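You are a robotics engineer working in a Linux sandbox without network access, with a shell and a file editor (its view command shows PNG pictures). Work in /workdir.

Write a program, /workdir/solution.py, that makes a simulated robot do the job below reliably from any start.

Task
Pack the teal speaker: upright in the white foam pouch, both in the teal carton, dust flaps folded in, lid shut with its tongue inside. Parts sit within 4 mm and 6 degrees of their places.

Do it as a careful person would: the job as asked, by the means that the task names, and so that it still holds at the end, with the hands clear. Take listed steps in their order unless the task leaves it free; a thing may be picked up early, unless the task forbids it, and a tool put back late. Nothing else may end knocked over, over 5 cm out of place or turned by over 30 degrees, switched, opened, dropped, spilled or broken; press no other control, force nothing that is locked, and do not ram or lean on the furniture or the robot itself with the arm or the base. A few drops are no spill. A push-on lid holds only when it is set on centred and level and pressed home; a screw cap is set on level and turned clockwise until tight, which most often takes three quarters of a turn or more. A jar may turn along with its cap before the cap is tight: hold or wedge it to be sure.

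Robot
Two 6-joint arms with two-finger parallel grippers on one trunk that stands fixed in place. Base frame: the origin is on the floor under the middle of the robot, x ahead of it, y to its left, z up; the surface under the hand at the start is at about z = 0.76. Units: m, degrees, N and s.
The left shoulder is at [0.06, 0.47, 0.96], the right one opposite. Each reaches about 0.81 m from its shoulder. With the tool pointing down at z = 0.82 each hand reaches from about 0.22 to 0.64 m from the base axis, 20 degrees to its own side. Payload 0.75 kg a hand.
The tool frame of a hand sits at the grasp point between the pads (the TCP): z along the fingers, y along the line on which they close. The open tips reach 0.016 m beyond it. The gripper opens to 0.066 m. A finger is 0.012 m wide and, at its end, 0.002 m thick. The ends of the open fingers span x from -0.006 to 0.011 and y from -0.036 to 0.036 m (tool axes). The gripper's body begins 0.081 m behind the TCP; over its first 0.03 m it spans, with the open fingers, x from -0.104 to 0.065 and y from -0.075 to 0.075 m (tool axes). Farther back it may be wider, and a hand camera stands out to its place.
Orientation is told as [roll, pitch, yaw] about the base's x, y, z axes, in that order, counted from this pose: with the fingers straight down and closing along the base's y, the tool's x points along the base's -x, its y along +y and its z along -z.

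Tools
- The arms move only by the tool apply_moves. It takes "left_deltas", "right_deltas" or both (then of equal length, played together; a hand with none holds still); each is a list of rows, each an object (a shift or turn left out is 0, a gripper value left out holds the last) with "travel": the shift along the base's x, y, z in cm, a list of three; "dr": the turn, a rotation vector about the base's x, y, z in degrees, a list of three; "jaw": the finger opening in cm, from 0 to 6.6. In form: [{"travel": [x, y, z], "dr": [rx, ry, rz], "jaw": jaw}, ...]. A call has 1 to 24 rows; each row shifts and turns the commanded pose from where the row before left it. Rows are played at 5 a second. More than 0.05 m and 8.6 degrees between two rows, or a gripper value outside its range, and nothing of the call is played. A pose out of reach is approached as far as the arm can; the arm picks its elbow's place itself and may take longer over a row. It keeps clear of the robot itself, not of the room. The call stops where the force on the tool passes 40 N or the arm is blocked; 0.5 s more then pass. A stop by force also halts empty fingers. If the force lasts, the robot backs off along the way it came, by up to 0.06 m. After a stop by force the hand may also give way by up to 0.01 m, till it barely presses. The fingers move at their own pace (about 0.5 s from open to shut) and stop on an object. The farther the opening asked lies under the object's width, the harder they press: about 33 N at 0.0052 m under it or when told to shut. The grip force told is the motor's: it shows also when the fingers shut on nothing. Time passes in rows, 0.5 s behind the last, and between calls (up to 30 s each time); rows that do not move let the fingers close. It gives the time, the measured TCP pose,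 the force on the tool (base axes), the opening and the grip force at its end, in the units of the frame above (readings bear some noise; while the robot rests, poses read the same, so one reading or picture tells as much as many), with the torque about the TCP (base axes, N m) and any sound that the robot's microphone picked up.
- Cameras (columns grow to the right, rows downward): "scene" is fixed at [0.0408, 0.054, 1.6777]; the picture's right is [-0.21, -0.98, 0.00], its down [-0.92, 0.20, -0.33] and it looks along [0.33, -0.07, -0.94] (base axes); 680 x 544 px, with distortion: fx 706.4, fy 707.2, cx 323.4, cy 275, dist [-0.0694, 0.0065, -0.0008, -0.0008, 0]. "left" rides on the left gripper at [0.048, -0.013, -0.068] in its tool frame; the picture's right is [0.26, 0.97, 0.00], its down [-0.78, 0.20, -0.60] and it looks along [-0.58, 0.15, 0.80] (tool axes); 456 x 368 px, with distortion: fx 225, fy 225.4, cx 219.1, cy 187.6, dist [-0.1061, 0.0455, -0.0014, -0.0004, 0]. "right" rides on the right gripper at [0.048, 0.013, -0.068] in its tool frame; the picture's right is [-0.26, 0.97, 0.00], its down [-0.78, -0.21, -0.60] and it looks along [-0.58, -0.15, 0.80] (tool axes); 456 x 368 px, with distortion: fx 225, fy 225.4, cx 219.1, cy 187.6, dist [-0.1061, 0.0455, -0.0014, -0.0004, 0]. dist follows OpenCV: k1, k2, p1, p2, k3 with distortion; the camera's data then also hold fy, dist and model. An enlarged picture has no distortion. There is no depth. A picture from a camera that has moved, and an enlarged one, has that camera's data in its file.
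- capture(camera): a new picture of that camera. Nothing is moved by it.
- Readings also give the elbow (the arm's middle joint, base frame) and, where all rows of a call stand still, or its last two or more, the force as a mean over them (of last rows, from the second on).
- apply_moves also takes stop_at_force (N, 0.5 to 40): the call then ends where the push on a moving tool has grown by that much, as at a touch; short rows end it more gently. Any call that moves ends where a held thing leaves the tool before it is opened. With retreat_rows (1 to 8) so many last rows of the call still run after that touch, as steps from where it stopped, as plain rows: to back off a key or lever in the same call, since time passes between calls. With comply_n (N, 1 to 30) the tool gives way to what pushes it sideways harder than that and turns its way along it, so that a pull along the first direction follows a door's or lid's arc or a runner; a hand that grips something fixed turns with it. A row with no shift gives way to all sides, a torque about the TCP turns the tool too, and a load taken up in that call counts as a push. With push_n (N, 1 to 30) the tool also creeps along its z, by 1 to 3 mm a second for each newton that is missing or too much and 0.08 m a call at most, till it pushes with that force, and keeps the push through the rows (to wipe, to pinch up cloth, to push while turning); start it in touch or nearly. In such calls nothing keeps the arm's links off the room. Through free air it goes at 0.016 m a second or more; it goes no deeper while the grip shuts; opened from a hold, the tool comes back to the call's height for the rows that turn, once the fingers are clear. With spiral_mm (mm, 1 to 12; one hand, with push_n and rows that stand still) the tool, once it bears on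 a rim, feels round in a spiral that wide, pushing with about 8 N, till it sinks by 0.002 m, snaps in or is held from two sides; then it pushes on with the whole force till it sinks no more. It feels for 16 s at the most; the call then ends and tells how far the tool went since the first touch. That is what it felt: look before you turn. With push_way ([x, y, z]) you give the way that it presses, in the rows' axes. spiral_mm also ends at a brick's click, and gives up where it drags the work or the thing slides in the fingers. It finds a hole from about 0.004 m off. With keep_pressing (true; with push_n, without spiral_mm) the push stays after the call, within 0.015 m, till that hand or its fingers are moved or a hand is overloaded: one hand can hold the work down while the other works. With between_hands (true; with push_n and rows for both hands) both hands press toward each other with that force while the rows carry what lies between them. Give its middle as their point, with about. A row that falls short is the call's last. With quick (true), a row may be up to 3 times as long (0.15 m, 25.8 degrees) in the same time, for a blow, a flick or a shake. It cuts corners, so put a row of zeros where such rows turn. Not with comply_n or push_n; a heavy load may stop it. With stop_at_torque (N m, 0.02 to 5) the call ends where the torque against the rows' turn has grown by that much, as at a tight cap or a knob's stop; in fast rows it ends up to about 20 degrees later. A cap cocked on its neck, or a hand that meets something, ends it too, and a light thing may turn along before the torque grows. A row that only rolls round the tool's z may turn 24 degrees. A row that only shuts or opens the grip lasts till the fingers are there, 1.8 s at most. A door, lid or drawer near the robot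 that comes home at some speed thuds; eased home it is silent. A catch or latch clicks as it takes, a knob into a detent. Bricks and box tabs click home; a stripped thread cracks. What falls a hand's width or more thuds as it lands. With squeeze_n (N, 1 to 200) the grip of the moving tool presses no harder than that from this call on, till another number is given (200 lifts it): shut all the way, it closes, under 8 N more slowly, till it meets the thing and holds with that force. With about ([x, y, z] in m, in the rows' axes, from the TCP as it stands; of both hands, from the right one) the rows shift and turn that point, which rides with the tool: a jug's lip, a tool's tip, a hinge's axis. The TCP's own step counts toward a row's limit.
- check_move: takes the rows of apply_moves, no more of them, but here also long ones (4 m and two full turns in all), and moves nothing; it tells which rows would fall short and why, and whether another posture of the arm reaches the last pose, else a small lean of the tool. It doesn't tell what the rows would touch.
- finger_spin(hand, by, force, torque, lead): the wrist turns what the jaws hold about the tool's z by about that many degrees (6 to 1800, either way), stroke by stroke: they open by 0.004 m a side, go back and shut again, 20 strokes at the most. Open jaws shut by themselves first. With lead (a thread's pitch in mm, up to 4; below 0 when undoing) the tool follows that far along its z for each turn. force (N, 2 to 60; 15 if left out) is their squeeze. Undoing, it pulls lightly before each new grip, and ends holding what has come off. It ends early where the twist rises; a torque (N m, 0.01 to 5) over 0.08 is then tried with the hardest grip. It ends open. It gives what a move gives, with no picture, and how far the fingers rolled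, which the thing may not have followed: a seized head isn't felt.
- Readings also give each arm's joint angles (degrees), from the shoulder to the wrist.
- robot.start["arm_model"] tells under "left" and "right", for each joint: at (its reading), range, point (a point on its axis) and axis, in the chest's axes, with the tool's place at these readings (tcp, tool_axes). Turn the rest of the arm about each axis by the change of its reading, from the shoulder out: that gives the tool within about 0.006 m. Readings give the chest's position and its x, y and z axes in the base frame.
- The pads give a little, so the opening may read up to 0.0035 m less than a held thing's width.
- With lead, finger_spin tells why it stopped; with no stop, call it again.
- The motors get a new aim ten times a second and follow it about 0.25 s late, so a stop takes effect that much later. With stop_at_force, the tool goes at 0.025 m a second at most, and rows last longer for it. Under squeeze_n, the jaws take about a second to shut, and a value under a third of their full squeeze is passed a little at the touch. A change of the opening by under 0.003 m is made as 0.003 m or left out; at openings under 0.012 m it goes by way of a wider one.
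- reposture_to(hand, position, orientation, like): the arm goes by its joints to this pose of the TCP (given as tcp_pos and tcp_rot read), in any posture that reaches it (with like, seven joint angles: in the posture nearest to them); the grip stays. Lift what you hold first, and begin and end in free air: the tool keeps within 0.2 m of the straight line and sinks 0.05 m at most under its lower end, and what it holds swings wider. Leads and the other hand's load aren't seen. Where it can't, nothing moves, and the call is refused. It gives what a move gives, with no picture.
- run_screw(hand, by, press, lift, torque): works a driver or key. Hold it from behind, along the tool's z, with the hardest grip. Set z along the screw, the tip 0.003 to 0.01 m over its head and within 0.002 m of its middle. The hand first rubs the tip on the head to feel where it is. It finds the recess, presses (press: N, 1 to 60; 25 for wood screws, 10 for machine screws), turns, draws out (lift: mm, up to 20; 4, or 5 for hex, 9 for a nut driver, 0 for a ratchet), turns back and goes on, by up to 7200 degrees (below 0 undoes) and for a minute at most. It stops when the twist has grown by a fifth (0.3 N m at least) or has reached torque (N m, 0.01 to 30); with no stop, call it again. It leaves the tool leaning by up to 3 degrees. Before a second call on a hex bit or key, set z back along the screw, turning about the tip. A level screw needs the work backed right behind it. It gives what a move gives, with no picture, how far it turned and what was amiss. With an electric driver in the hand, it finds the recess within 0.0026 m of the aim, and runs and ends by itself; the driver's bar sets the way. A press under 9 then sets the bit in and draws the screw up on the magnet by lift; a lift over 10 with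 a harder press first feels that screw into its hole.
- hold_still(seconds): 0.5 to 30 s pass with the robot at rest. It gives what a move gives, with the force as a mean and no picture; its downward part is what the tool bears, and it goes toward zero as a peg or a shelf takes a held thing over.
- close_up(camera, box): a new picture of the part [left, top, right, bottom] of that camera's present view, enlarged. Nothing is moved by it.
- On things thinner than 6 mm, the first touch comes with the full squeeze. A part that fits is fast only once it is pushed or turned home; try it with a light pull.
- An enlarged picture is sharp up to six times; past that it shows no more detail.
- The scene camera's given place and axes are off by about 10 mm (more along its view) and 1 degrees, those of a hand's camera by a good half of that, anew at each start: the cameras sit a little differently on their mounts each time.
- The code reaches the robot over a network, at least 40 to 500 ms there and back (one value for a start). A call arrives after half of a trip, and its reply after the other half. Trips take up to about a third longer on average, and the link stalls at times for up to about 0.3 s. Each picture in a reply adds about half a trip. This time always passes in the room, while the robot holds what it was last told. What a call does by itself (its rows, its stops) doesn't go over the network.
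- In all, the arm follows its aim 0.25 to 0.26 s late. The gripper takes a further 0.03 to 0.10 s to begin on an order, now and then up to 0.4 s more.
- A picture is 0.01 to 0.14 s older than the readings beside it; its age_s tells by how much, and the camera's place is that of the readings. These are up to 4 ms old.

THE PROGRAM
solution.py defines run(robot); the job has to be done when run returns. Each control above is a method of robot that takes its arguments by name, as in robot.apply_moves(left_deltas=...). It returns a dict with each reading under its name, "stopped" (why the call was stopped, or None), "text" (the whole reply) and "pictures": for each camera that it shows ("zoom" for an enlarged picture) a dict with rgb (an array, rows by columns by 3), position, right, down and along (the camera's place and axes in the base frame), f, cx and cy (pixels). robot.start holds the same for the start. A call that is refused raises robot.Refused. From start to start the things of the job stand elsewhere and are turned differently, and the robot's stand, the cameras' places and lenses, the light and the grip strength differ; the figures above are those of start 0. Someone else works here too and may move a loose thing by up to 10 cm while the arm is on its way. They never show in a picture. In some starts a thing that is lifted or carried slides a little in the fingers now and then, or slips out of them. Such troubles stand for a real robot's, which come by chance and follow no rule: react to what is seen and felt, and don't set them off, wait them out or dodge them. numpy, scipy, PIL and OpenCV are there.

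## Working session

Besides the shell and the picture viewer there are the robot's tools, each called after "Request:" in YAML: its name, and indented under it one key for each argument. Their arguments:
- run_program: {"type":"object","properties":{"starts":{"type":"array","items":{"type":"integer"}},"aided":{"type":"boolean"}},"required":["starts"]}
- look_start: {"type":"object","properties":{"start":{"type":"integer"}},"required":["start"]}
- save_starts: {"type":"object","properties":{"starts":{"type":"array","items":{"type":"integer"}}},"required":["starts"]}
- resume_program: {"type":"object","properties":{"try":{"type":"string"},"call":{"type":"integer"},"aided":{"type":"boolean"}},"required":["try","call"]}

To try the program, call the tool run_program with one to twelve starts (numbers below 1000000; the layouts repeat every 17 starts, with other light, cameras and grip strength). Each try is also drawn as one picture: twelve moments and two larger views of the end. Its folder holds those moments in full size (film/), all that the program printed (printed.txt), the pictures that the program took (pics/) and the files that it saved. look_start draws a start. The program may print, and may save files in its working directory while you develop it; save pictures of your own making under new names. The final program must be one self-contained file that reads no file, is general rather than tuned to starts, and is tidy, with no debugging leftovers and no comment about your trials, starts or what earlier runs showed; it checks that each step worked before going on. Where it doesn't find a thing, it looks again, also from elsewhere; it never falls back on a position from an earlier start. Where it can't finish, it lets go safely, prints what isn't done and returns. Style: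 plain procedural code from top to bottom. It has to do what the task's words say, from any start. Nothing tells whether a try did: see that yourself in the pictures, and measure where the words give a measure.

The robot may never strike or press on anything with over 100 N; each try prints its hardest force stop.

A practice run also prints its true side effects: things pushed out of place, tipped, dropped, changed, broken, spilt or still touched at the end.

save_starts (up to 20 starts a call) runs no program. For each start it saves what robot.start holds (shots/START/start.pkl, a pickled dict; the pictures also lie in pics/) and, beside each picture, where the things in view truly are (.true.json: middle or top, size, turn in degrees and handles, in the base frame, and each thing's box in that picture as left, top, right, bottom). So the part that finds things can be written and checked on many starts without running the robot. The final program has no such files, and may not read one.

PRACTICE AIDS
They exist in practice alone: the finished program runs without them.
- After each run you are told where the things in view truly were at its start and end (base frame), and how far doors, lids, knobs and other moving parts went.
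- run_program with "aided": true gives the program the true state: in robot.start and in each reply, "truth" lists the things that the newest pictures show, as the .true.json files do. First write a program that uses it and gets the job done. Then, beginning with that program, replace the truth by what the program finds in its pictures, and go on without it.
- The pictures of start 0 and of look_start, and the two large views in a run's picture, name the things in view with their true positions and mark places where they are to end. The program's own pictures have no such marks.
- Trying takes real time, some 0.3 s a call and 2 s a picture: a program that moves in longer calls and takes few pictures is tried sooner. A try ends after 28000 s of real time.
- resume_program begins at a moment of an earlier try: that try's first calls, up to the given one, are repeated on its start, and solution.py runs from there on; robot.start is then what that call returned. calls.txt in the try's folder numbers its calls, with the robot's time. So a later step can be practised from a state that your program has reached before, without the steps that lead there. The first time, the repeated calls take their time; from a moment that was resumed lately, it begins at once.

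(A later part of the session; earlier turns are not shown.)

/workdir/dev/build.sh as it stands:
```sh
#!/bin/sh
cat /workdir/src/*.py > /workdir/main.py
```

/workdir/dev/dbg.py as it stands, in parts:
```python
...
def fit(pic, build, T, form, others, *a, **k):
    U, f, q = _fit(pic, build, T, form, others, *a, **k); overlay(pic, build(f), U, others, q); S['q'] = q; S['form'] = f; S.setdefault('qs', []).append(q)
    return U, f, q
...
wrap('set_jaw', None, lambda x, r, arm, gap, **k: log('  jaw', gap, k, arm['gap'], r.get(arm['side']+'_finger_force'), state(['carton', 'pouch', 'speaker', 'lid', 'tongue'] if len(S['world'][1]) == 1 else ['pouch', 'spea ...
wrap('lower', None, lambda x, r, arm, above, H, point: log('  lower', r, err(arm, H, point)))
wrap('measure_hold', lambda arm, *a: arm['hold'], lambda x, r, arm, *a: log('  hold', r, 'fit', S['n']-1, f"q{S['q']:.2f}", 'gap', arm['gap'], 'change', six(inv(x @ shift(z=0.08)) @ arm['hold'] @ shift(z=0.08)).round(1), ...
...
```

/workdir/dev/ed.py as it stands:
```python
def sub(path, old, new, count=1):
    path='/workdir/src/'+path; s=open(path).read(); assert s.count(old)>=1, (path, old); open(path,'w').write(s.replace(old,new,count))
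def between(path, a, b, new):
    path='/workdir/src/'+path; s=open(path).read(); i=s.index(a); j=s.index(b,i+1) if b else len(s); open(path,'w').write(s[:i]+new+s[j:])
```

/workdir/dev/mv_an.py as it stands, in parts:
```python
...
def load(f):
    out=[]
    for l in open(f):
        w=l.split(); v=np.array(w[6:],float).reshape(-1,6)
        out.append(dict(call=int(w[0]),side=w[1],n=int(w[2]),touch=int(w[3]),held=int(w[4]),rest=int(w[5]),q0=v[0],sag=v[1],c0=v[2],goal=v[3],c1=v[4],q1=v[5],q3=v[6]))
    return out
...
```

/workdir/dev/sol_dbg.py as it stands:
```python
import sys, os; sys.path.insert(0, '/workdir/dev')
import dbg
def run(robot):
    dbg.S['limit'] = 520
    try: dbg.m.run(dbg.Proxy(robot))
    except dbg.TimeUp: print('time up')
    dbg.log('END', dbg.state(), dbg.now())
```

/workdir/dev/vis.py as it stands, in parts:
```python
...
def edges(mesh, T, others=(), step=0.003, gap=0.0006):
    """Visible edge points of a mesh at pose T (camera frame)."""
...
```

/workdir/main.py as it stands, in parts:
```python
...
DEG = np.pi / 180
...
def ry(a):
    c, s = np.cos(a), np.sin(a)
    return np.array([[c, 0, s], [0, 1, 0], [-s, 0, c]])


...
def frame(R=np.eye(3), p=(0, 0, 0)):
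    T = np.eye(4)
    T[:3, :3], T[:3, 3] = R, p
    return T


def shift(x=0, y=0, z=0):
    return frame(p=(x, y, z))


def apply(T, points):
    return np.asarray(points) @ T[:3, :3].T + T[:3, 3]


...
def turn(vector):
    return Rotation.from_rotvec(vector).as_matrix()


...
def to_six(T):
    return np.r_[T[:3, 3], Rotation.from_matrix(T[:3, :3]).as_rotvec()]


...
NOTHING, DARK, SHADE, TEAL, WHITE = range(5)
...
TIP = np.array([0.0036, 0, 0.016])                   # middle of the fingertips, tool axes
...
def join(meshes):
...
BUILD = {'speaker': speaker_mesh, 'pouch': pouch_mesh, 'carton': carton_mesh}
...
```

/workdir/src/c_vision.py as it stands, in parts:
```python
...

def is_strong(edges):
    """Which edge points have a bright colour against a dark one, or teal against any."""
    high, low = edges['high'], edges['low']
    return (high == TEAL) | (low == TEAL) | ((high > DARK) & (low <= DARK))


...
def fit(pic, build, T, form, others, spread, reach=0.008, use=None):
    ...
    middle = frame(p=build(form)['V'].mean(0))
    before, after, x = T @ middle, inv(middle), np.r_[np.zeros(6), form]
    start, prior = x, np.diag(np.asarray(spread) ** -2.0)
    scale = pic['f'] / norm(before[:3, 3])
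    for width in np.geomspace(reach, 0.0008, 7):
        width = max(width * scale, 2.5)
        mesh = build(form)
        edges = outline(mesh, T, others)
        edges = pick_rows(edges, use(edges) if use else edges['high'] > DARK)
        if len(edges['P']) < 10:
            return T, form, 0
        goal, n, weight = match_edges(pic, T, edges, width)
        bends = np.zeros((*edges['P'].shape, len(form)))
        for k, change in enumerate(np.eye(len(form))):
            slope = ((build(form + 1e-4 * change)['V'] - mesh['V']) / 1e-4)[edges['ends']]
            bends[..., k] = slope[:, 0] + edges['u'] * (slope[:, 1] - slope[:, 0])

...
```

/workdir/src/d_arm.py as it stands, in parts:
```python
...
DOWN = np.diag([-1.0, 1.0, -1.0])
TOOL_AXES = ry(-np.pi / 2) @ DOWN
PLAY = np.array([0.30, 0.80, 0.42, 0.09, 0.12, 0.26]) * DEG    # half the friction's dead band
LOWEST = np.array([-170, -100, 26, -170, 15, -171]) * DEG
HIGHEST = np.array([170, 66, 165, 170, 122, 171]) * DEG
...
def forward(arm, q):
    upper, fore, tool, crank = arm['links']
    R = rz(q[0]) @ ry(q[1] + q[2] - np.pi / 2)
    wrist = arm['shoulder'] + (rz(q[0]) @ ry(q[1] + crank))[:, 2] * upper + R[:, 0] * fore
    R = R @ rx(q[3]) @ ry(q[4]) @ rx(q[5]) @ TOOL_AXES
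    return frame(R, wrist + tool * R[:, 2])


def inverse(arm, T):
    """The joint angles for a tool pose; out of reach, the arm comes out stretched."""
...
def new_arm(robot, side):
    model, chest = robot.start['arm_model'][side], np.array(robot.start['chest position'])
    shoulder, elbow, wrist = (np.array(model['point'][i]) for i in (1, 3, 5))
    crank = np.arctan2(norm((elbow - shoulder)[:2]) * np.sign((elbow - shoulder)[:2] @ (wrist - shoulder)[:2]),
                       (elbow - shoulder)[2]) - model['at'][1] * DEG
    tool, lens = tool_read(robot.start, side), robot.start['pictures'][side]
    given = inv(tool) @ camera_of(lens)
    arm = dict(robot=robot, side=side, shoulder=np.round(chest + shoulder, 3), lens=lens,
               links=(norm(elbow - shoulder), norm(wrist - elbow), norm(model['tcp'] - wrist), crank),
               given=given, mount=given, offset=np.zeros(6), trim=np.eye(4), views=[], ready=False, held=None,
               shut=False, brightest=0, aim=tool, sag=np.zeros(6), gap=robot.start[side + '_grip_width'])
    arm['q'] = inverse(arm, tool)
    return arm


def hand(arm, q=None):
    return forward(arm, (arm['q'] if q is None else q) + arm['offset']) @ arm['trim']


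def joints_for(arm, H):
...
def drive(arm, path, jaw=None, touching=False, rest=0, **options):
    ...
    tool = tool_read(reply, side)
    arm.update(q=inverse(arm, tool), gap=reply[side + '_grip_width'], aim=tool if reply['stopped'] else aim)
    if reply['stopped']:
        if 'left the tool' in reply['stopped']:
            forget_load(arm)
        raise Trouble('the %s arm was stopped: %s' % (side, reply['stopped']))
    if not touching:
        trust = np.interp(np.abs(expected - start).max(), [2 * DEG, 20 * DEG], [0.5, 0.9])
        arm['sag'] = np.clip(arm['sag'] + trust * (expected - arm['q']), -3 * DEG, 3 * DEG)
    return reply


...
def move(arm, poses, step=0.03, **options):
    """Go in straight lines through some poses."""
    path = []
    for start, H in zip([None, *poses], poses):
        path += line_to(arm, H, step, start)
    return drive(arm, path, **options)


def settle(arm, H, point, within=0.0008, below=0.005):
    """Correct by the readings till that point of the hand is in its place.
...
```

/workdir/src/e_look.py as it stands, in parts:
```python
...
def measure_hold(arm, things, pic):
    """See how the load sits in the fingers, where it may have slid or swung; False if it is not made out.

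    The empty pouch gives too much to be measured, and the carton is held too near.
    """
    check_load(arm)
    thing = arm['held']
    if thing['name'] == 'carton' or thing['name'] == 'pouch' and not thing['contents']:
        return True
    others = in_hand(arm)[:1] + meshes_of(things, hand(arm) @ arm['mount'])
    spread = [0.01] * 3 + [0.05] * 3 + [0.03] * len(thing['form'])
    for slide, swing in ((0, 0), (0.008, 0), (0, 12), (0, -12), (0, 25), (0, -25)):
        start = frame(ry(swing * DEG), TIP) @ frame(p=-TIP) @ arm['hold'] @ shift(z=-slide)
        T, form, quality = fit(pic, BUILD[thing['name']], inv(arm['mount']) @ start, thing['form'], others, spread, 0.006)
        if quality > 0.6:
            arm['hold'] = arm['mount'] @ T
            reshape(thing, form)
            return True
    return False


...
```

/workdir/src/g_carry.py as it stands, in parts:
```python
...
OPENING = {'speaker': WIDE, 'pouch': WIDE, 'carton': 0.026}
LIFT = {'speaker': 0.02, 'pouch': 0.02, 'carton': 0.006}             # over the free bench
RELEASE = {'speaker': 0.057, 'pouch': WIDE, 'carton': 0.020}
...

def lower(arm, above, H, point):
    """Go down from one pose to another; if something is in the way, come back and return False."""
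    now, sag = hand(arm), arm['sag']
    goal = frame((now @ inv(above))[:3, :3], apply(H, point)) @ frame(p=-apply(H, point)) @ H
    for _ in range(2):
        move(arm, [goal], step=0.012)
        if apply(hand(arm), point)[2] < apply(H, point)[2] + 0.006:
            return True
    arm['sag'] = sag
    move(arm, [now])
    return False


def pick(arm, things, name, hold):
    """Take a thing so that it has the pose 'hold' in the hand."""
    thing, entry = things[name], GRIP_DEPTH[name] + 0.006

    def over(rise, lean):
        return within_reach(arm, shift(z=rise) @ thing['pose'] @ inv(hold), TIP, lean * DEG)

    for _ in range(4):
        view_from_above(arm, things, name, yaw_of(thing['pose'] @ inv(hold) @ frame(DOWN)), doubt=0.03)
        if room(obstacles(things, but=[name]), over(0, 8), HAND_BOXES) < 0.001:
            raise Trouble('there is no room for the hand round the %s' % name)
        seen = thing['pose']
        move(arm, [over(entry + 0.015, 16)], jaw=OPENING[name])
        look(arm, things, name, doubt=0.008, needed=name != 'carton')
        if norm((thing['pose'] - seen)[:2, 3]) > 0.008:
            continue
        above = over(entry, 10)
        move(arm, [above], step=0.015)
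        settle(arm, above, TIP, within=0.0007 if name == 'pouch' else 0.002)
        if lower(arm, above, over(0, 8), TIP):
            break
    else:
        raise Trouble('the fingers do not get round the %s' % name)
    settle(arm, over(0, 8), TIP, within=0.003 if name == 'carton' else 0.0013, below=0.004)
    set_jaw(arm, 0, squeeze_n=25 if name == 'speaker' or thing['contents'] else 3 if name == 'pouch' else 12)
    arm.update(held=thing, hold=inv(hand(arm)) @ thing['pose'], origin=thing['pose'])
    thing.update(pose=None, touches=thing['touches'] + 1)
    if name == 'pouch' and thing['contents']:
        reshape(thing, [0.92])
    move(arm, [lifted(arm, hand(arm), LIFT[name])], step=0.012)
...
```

View /tmp/m.png

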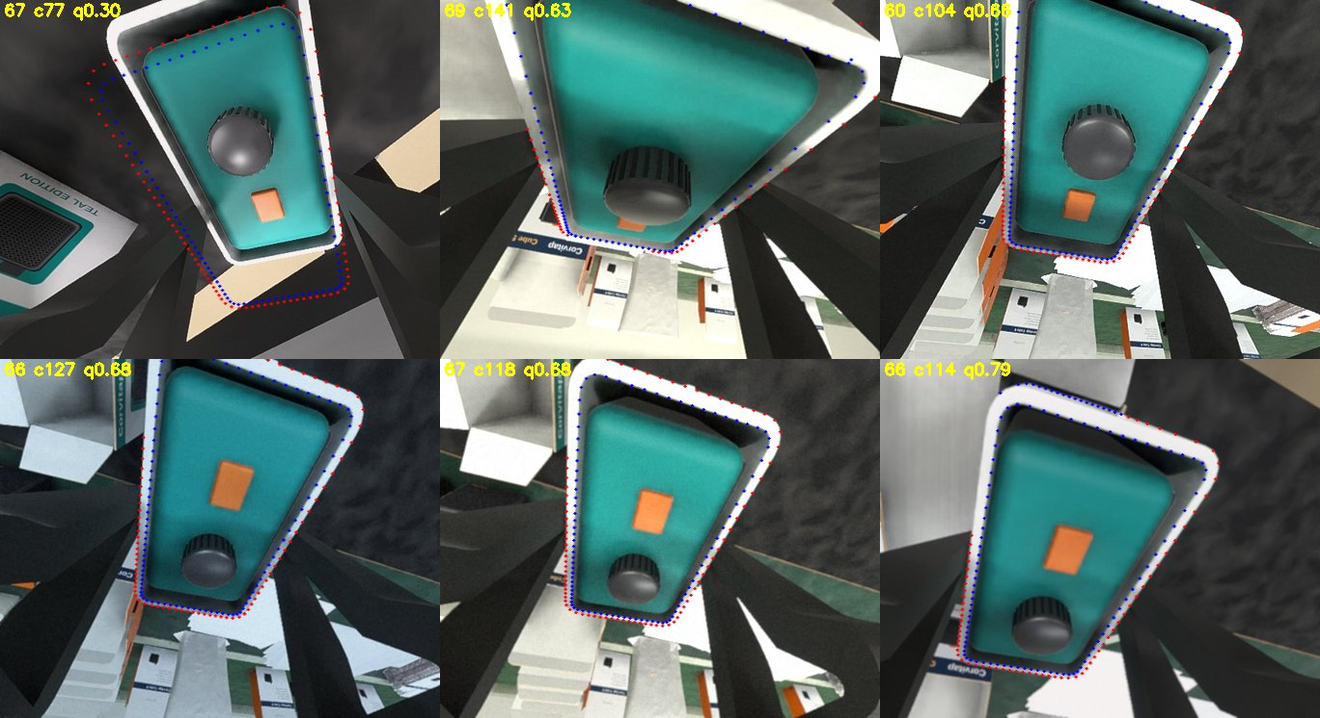

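```bash
cd /workdir && python3 - <<'EOF'
import sys; sys.path.insert(0,'dev')
from ed import *
sub('d_arm.py', """PLAY = np.array([0.30, 0.80, 0.42, 0.09, 0.12, 0.26]) * DEG    # half the friction's dead band
""", """PLAY = np.array([0.30, 0.78, 0.42, 0.10, 0.12, 0.26]) * DEG     # half the friction's dead band
SAG = np.array([0, -0.9, -0.65, 0, 0, 0]) * DEG                 # how far the joints give under the arm's weight
""")
between('d_arm.py', "    arm = dict(robot=robot, side=side", "def hand(", """    arm = dict(robot=robot, side=side, shoulder=np.round(chest + shoulder, 3), lens=lens,
               links=(norm(elbow - shoulder), norm(wrist - elbow), norm(model['tcp'] - wrist), crank),
               given=given, mount=given, offset=np.zeros(6), trim=np.eye(4), views=[], ready=False, held=None,
               shut=False, brightest=0, sag=SAG, gap=robot.start[side + '_grip_width'])
    arm['q'] = inverse(arm, tool)
    arm['aim'] = forward(arm, arm['q'] + SAG)
    if norm(to_six(frame(DOWN) @ tool)[3:]) < 2.5 * DEG:        # told to point straight down, the hand sags a little
        arm['aim'][:3, :3] = DOWN
    return arm


""")
sub('d_arm.py', "-3 * DEG, 3 * DEG)", "-5 * DEG, 5 * DEG)")
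between('g_carry.py', "def lower(", "def pick(", '''def lower(arm, above, H, point, aside=np.inf):
    """Go down from one pose to another; come back and return False if the hand stays high or strays aside."""
    now, sag = hand(arm), arm['sag']
    goal = frame((now @ inv(above))[:3, :3], apply(H, point)) @ frame(p=-apply(H, point)) @ H
    for _ in range(2):
        move(arm, [goal], step=0.012)
        miss = apply(hand(arm), point) - apply(H, point)
        if miss[2] < 0.006 and abs(miss @ H[:3, 1]) < aside:
            return True
    arm['sag'] = sag
    move(arm, [now])
    return False


''')
sub('g_carry.py', """        above = over(entry, 10)
        move(arm, [above], step=0.015)
        settle(arm, above, TIP, within=0.0007 if name == 'pouch' else 0.002)
        if lower(arm, above, over(0, 8), TIP):
            break
""", """        above, astride = over(entry, 10), over(entry - 0.009, 10)
        move(arm, [above], step=0.015)
        settle(arm, above, TIP, within=0.35 * CLEARANCE[name])
        if lower(arm, above, astride, TIP, CLEARANCE[name]) and lower(arm, astride, over(0, 8), TIP):
            break
""")
sub('g_carry.py', """LIFT = {""", """CLEARANCE = {'speaker': 0.006, 'pouch': 0.002, 'carton': 0.008}      # beside each open finger
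LIFT = {""")
between('e_look.py', "    for slide, swing in (", "        if quality > 0.6:", """    changes = [shift(x, 0, z) for z in (0, -0.008) for x in (0, 0.01, -0.01, 0.02, -0.02)]
    for change in changes + [frame(ry(swing * DEG)) for swing in (12, -12, 25, -25)]:
        grip = frame(p=apply(inv(arm['hold']), TIP))
        T, form, quality = fit(pic, BUILD[thing['name']], inv(arm['mount']) @ arm['hold'] @ grip @ change @ inv(grip),
                               thing['form'], others, spread, 0.006, is_bright)
""")
sub('c_vision.py', """def is_strong(edges):""", """def is_bright(edges):
    return edges['high'] > DARK


def is_strong(edges):""")
sub('c_vision.py', "use(edges) if use else edges['high'] > DARK)", "(use or is_bright)(edges))")
EOF
sed -i 's/lambda x, r, arm, above, H, point: log/lambda x, r, arm, above, H, point, *a: log/' dev/dbg.py; sh dev/build.sh; grep -n "aim\|cmd" dev/mock.py | head; timeout 500 python3 dev/mock.py 2 | tail -5
```

```text
38:        s.cmd = dict(s.tool); s.q = {k: a['q'].copy() for k, a in s.arm.items()}; s.rng = np.random.default_rng(layout)
63:                s.cmd[side] = frame(turn(d) @ s.cmd[side][:3, :3], s.cmd[side][:3, 3]+t); s.clock += 0.2
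64:                qc = inverse(s.arm[side], s.cmd[side]); P = np.array([.27, .92, .2, .1, .25, .15])*DEG
Going on from a new look: the fingers do not get round the pouch
2 t=510 calls=321 ['carton falls -1 into None', 'speaker falls -5 into None', 'speaker falls 20 into pouch', 'pouch falls -1 into None', 'carton falls -2 into None', 'pouch falls 53 into carton'] spe [0.3, -0.5, 4.0, -179.9] pou [1.0, -0.2, 4.0, 0.2] folds [ 0.  0.  0. 88.]
```

```bash
cd /workdir && sed -n 55,80p dev/mock.py; grep "settle\|lower\|== " /tmp/mock/dbg.txt | sed 's/  */ /g; s/\[ /[/g; s/ \]/]/g; s/real.*//' | cut -c1-170 | sed -n 1,48p
```

```text
            if c != n and s.inside.get(c) != n and norm((s.pose[c]-T)[:2, 3]) < 0.02 and n != 'carton' and n not in s.inside:
                s.inside[n] = c; z = s.pose[c][2, 3]+SEAT
        s.events.append(f'{n} falls {(T[2,3]-z)*1000:.0f} into {s.inside.get(n)}'); s.place(n, frame(rz(yaw_of(T)), [*T[:2, 3], z]))
    def apply_moves(s, left_deltas=None, right_deltas=None, **k):
        for side, rows in (('left', left_deltas), ('right', right_deltas)):
            for row in rows or []:
                t, d = np.array(row.get('travel', [0, 0, 0]))/100, np.array(row.get('dr', [0, 0, 0]))*DEG
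                assert len(rows) <= 24 and norm(t) <= 0.05 and norm(d) <= 8.6*DEG and 0 <= row.get('jaw', 1) <= 6.6000001
                s.cmd[side] = frame(turn(d) @ s.cmd[side][:3, :3], s.cmd[side][:3, 3]+t); s.clock += 0.2
                qc = inverse(s.arm[side], s.cmd[side]); P = np.array([.27, .92, .2, .1, .25, .15])*DEG
                if qc[2] < 13*DEG or (np.abs(qc[[3, 5]]) > 175*DEG).any(): s.events.append(f'limit {np.round(qc/DEG)}')
                s.q[side] = np.clip(s.q[side], qc-P, qc+P)+s.rng.normal(0, 0.03*DEG, 6); T = s.tool[side] = forward(s.arm[side], s.q[side])
                if side in s.held: s.place(s.held[side][0], T @ s.held[side][1])
                if 'jaw' in row:
                    if side in s.held:
                        if row['jaw']/100 > s.gap[side]: s.drop(side); s.gap[side] = row['jaw']/100
                    else:
                        s.gap[side] = row['jaw']/100
                        for n in ('pouch', 'speaker'):
                            p = apply(inv(s.pose[n]) @ T, TIP)
                            if row['jaw'] < 5 and abs(p[0]) < 0.03 and abs(p[1]) < 0.008 and 0.03 < p[2] < HEIGHT[n]-0.004 and side not in s.held:
                                s.held[side] = (n, inv(T) @ s.pose[n]); s.gap[side] = 2*HALF_SIZE[n][1]; s.inside.pop(n, None)
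                        p = apply(inv(s.pose['carton']) @ T, TIP)
                        if row['jaw'] < 0.3 and side not in s.held and abs(p[0]) < 0.03 and abs(p[1]-0.034) < 0.008 and 0.09 < p[2] < 0.112 and T[2, 2] < -0.9:
                            s.held[side] = ('carton', inv(T) @ s.pose['carton']); s.gap[side] = 0.001
                s.touch(side)
[19] == move carton left pitch 0 [321. 0. -90.] t=26.4 
[39] settle [-0.4 -0.3 -2.7] turn [-0.3 -0.1 -0.] elbow 65
[40] lower True [1.5 0.2 1.3]
[41] lower True [0. -0.8 0.6]
[41] settle [0. -0.8 0.6] turn [-0.1 -0.1 -0.] elbow 66
[51] == move speaker left pitch 20 [452. -13. -90.] t=75.1 
[56] settle [0.8 -0.5 0.7] turn [-0.1 -0.1 -0.1] elbow 53
[57] lower True [0.2 -0.7 -0.9]
[58] lower True [-0.6 -1.6 0.1]
[60] settle [-0.6 -1.6 0.1] [1.4 -0.6 1.] [0.9 -0.9 0.9] turn [0. 0. 0.2] elbow 54
[69] == move speaker right pitch 10 pouch t=96.5 
[77] settle [0.8 1.7 -0.6] turn [0.2 -0.2 0.1] elbow 46
[78] lower True [-0.8 -2.1 -3.]
[79] lower True [1. 2.5 2.2]
[80] settle [1. 2.5 2.2] [0.7 0.1 2.1] turn [0. 0.3 -0.1] elbow 45
[87] settle [-0.7 0.8 1.5] turn [-0.1 -0.1 0.2] elbow 82
[88] lower True [1.3 0.3 0.8]
[89] lower True [1.1 0.6 0.4]
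[91] settle [1.2 0.6 4.3] [0.3 -0.3 0.1] turn [0. 0. -0.1] elbow 89
[95] == move pouch right pitch 0 [437. -45. 180.] t=133.0 
[100] settle [0.1 0.2 -0.3] turn [0.1 0.1 -0.1] elbow 77
[101] lower True [0.2 -0.6 -0.8]
[102] lower True [0.4 0.5 -0.2]
[102] settle [0.4 0.5 -0.2] turn [0. 0.3 0.3] elbow 78
[112] == move carton left pitch 0 [350. 135. 5.] t=155.4 
[118] settle [-1.4 0.6 -4.8] turn [0.5 0.6 0.1] elbow 47
[119] lower True [1.2 -0.9 1.9]
[120] lower True [-0. -0.4 0.2]
[120] settle [-0. -0.4 0.2] turn [0.4 0.5 -0.3] elbow 49
[129] == move pouch left pitch 20 carton t=183.4 
[143] settle [-0.2 1.3 0.2] [-1.1 2.2 -3.7] [-1.1 2.3 -7.] [-2. 0.7 -3.] [-2.3 1.8 -6.4] [-0. 2.6 -4.9] [-1.2 2.7 -10.6] turn [0.3 -0.6 0.4] elbow 37
[146] lower False [-3.4 7.5 -13.2]
[157] settle [-0.1 -0.7 2.2] [-1.8 1.6 -1.9] [-1.6 1.6 -4.1] [-1.1 1.8 -6.1] [-0.6 1.4 -2.3] [-1.4 2.6 -7.7] [-2.1 1. -4.6] turn [0.3 -0.2 0.5] elbow 36
[160] lower False [-4.8 4.6 -5.6]
[171] settle [0.4 -0.4 2.8] [-2. 0.9 -4.3] [-1.4 2.7 -8.4] [-1.8 1.2 -4.9] [-0.8 2.6 -8.6] [-1.1 2.1 -6.] [-1.3 1.9 -5.8] turn [0.4 -0.3 0.2] elbow 36
[174] lower False [-3.9 6.5 -8.5]
[185] settle [-0.5 -0.9 2.6] [-1.3 0.9 -3.2] [-2. 2.1 -7.1] [-0.2 2.4 -4.4] [-1.6 2.3 -8.8] [-0.9 1.5 -5.7] [-0.7 1.9 -5.4] turn [0.4 -0.2 0.2] elbow 36
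[188] lower False [-2.8 6.3 -7.1]
[198] == move pouch left pitch 20 carton t=273.4 
[213] settle [-1.4 0.1 -0.2] [-1. 2.3 -4.] [-1.2 2.3 -7.8] [-1.8 0.9 -2.8] [-1.2 3.1 -7.1] [-2. 0.9 -4.5] [-1.9 2.2 -8.5] turn [0.5 -0.2 0.2] elbow 37
[216] lower False [-4.7 6.1 -10.5]
[227] settle [0.4 -0.4 2.6] [-1.6 0.6 -2.7] [-1.6 2.4 -6.2] [-0.6 1.9 -4.2] [-1.6 2.3 -8.5] [-2. 0.9 -6.3] [-0.7 2.1 -6.2] turn [0.5 -0.3 0.1] elbow 36
[229] lower True [-1.6 1.2 -5.4]
[230] lower True [-1.3 2.7 -5.5]
[234] settle [-1.3 2.7 -5.5] [-2.2 3.8 -10.6] [-1.2 1.4 -4.8] [-0.6 1.2 -2.8] [-0.8 -0. -2.4] turn [0.1 -0.1 0.1] elbow 38
[244] settle [-2.5 2.3 -2.] [-1.3 0.6 -3.1] [-0.6 0.5 -3.9] turn [-0.3 0.1 0.] elbow 67
[245] lower True [-0.1 -0.3 0.2]
[246] lower True [0.7 -0.8 0.1]
```

```bash
cd /workdir && python3 - <<'EOF'
import sys; sys.path.insert(0,'dev')
from mv_an import *
A=[]
for s in (36,37,43):
    A+=[m for m in load(f'runs/056_start{s}/moves.txt') if m['n']==1 and not m['touch']]
print(len(A))
for j in (0,1,2,4):
    print('joint',j+1,'(want, got, dcmd)')
    rows=sorted((m['goal'][j]-m['q0'][j], m['q1'][j]-m['q0'][j], m['c1'][j]-m['c0'][j]) for m in A)
    print('  '.join('%.2f/%.2f/%.2f'%r for r in rows))
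EOF
```

```text
57
joint 1 (want, got, dcmd)
-0.23/-0.27/-0.18  -0.20/-0.20/-0.87  -0.02/0.01/-0.31  -0.00/-0.03/0.02  -0.00/-0.03/0.00  -0.00/0.00/0.39  -0.00/-0.02/-0.02  -0.00/-0.00/0.00  -0.00/0.01/-0.00  -0.00/0.01/0.00  0.00/-0.04/0.02  0.00/-0.03/-0.22  0.00/-0.03/-0.00  0.00/-0.03/0.00  0.00/-0.02/0.02  0.00/-0.01/-0.02  0.00/-0.01/0.32  0.00/-0.01/0.02  0.00/-0.01/0.02  0.00/-0.00/-0.26  0.00/-0.00/-0.01  0.00/0.00/-0.01  0.00/0.00/0.25  0.00/0.00/-0.01  0.00/0.00/0.29  0.00/0.01/0.00  0.00/0.01/0.30  0.00/0.01/-0.26  0.00/0.01/0.15  0.00/0.01/-0.31  0.00/0.01/0.29  0.00/0.02/-0.01  0.00/0.03/-0.02  0.00/0.03/0.02  0.00/0.03/0.27  0.00/0.03/-0.01  0.00/0.04/0.05  0.00/0.04/0.30  0.00/0.04/-0.20  0.00/0.05/-0.01  0.00/0.00/0.01  0.00/0.04/-0.34  0.00/-0.05/0.33  0.00/-0.01/-0.30  0.00/-0.01/0.01  0.02/0.02/-0.30  0.06/0.08/0.05  0.08/0.00/0.66  0.10/0.23/0.05  0.11/0.09/0.06  0.11/0.02/0.69  0.13/0.32/0.46  0.18/0.33/0.49  0.20/0.05/0.70  0.21/0.29/0.43  0.33/0.17/0.62  0.41/0.30/0.94
joint 2 (want, got, dcmd)
-0.25/-0.24/-0.13  -0.20/-0.17/-1.75  -0.20/-0.37/-0.95  -0.16/-0.65/-1.73  -0.10/-0.15/-1.67  -0.00/0.02/-1.00  -0.00/-0.03/-0.94  -0.00/0.10/-0.96  -0.00/0.01/0.71  -0.00/-0.02/-0.02  -0.00/0.00/0.01  -0.00/0.01/-0.85  -0.00/0.05/0.00  -0.00/-0.02/-0.01  -0.00/-0.02/-0.80  -0.00/-0.01/-0.01  -0.00/-0.00/0.00  -0.00/0.06/-0.84  -0.00/0.07/-1.07  0.00/-0.12/-0.03  0.00/-0.12/0.04  0.00/-0.07/0.03  0.00/-0.03/0.01  0.00/-0.02/-0.02  0.00/0.00/-0.94  0.00/0.01/-0.76  0.00/0.01/-0.92  0.00/0.01/0.00  0.00/0.02/0.01  0.00/0.03/-0.00  0.00/0.07/-0.78  0.00/0.07/-0.80  0.00/0.09/0.00  0.00/0.10/-0.75  0.00/-0.05/0.04  0.00/-0.02/-0.75  0.00/0.02/0.01  0.00/0.05/-0.78  0.00/-0.05/-0.79  0.00/0.01/-0.63  0.00/-0.03/-0.85  0.00/0.02/-0.68  0.00/-0.04/-0.91  0.00/0.04/0.04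  0.00/0.22/-0.83  0.00/-0.05/0.02  0.00/0.00/0.06  0.02/0.12/-0.79  0.24/0.05/0.18  0.49/0.77/1.85  0.56/0.55/1.33  0.57/0.27/0.34  0.65/0.73/0.65  0.96/0.85/0.94  0.96/0.89/0.79  1.04/0.81/0.94  1.26/1.36/1.19
joint 3 (want, got, dcmd)
-2.24/-1.74/-2.11  -1.06/-1.02/-1.84  -0.85/-0.65/-1.24  -0.83/-0.37/-1.52  -0.80/-0.48/-1.14  -0.73/-0.75/-1.31  -0.67/-0.12/-1.37  -0.52/-0.40/-0.43  -0.40/-0.54/-0.31  -0.39/-0.41/-0.29  -0.35/-0.52/-0.28  -0.33/-0.24/-1.06  -0.16/-0.26/-0.12  -0.01/-0.02/-0.10  -0.00/0.05/-0.07  -0.00/-0.24/0.45  -0.00/-0.06/-0.42  -0.00/0.02/-0.04  -0.00/0.05/-0.19  -0.00/-0.05/-0.01  -0.00/-0.05/0.46  -0.00/0.01/0.04  -0.00/0.03/0.01  -0.00/0.09/-0.36  -0.00/0.03/-0.09  -0.00/0.15/-0.10  -0.00/-0.00/0.44  0.00/-0.29/0.46  0.00/-0.18/-0.06  0.00/-0.16/-0.01  0.00/-0.08/0.05  0.00/-0.08/0.01  0.00/-0.06/-0.02  0.00/-0.06/-0.37  0.00/-0.05/0.65  0.00/-0.04/0.96  0.00/-0.03/0.08  0.00/0.01/-0.02  0.00/0.02/-0.46  0.00/0.02/0.02  0.00/0.08/-0.04  0.00/0.09/-0.03  0.00/0.16/-0.76  0.00/0.27/-0.02  0.00/-0.08/-0.03  0.00/0.03/-0.03  0.00/-0.11/0.67  0.00/0.43/0.14  0.00/-0.14/0.91  0.00/-0.19/0.41  0.00/-0.02/0.70  0.00/-0.18/0.58  0.00/-0.08/0.74  0.00/-0.18/0.86  0.17/0.11/0.93  0.61/0.96/0.60  0.96/0.99/0.48
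joint 5 (want, got, dcmd)
-1.09/-1.41/-1.02  -0.97/-0.89/-1.37  -0.86/-1.05/-0.83  -0.51/-0.61/-0.26  -0.50/-0.70/-0.82  -0.45/-0.48/-0.64  -0.41/-0.24/-0.59  -0.41/-0.52/-0.39  -0.40/-0.32/-0.30  -0.38/-0.68/-0.93  -0.38/-0.33/-0.53  -0.34/-0.59/-0.87  -0.33/-0.27/-0.54  -0.31/-0.10/-0.38  -0.28/-0.16/-0.28  -0.26/-0.27/-0.43  -0.24/-0.53/-0.33  -0.23/0.03/-0.20  -0.20/0.01/-0.31  -0.19/-0.28/-0.15  -0.19/-0.13/-0.29  -0.19/-0.37/-0.06  -0.17/-0.21/-0.37  -0.11/-0.52/-0.18  -0.10/-0.02/-0.36  -0.08/-0.61/-0.42  -0.06/-0.40/0.04  -0.01/0.20/-0.21  0.02/-0.20/0.18  0.05/-0.16/0.16  0.06/0.15/0.26  0.07/-0.04/0.07  0.09/0.44/0.15  0.13/0.01/0.35  0.13/-0.19/0.42  0.14/-0.15/0.36  0.16/0.22/0.08  0.16/0.01/0.37  0.17/0.35/0.36  0.20/0.52/0.34  0.21/0.29/0.16  0.25/-0.01/0.11  0.26/0.78/0.41  0.28/-0.01/0.38  0.29/0.41/0.36  0.31/0.09/0.40  0.34/0.49/0.50  0.36/0.55/0.78  0.39/0.66/0.50  0.41/0.81/0.26  0.41/0.42/0.41  0.52/0.35/0.76  0.69/0.82/1.09  0.78/0.65/0.89  1.00/1.12/1.14  1.55/1.65/1.13  1.72/1.58/1.56
```

```bash
cd /workdir && python3 - <<'EOF'
s=open('dev/mock.py').read()
s=s.replace("s.cmd = dict(s.tool);","s.cmd = {k: a['aim'].copy() for k, a in s.arm.items()};")
s=s.replace("qc = inverse(s.arm[side], s.cmd[side]); P = np.array([.27, .92, .2, .1, .25, .15])*DEG","qc = inverse(s.arm[side], noise @ s.cmd[side] @ spin)-SAG; P = np.array([.3, .75, .45, .12, .13, .28])*DEG")
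s=s.replace("            for row in rows or []:\n","            if any('travel' in row for row in rows or []): s.noise[side] = shift(*s.rng.normal(0, 0.0005, 3)), frame(turn(s.rng.normal(0, 0.12*DEG, 3)))\n            noise, spin = s.noise[side]\n            for row in rows or []:\n")
s=s.replace("s.rng = np.random.default_rng(layout)","s.rng = np.random.default_rng(layout); s.noise = {k: (np.eye(4), np.eye(4)) for k in s.arm}")
open('dev/mock.py','w').write(s)
EOF
timeout 500 python3 dev/mock.py 2 | tail -5;  grep "settle\|lower\|== " /tmp/mock/dbg.txt | sed 's/  */ /g; s/\[ /[/g; s/ \]/]/g; s/real.*//' | cut -c1-170 | grep -A7 "move pouch"
```

```text
2 t=396 calls=241 ['carton falls -2 into None', 'speaker falls -1 into None', 'speaker falls 25 into pouch', 'pouch falls -2 into None', 'carton falls -1 into None', 'pouch falls -2 into None', 'pouch falls 50 into carton'] spe [-0.8, -0.5, 4.0, -180.0] pou [-0.4, 0.1, 4.0, -179.9] folds [ 0.  0.  0. 88.]
[95] == move pouch right pitch 0 [437. -45. 180.] t=131.6 
[104] settle [-0.7 -0.7 -0.9] [-0.3 -0.7 -0.6] [0.4 -0.8 -0.4] [0.1 0.9 0.1] [0.6 0.1 0.4] turn [-0.2 -0.5 0.1] elbow 77
[105] lower True [0.6 0.8 -0.8]
[106] lower True [-0.9 -0.1 -0.4]
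[106] settle [-0.9 -0.1 -0.4] turn [-0.2 -0.2 0.1] elbow 79
[116] == move carton left pitch 0 [350. 135. 5.] t=158.0 
[122] settle [-0.3 0.1 0.9] turn [0.2 0.1 -0.1] elbow 48
[123] lower True [-0.5 -1.1 -0.8]
--
[133] == move pouch right pitch 0 [337. -65. 180.] t=185.4 
[140] settle [-0.6 -0.6 1.4] [-0.4 0.1 2.1] turn [-0.3 -0.2 -0.] elbow 48
[141] lower True [1.3 -1. -1.6]
[142] lower True [-0.4 0.7 -0.8]
[142] settle [-0.4 0.7 -0.8] turn [0.2 -0.3 0.2] elbow 48
[151] == move pouch left pitch 20 carton t=209.4 
[160] settle [0.7 -0.4 0.5] [0.1 0.5 1.5] turn [-0.2 0.1 0.] elbow 46
[161] lower True [1.7 0.4 -1.2]
[162] lower True [-1. -1. 0.7]
[163] settle [-1. -1. 0.7] [-0.5 -0.1 0.6] turn [-0.3 -0.1 -0.1] elbow 45
[168] settle [-0.1 0.1 -0.6] turn [-0.1 0.1 -0.2] elbow 95
[169] lower True [0.6 -0.2 1.4]
[170] lower True [-0.3 0.5 -0.3]
```

```bash
cd /workdir && python3 - <<'EOF'
import sys; sys.path.insert(0,'dev')
from ed import *
sub('g_carry.py', """        if miss[2] < 0.006 and abs(miss @ H[:3, 1]) < aside:
            return True
""", """        if abs(miss @ H[:3, 1]) > aside:
            break
        if miss[2] < 0.006:
            return True
""")
EOF
sh dev/build.sh; cp main.py dev/main_057.py; sed -i "s/= 520/= 700/" dev/sol_dbg.py; cp dev/sol_dbg.py solution.py
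```

```text
(no output)
```

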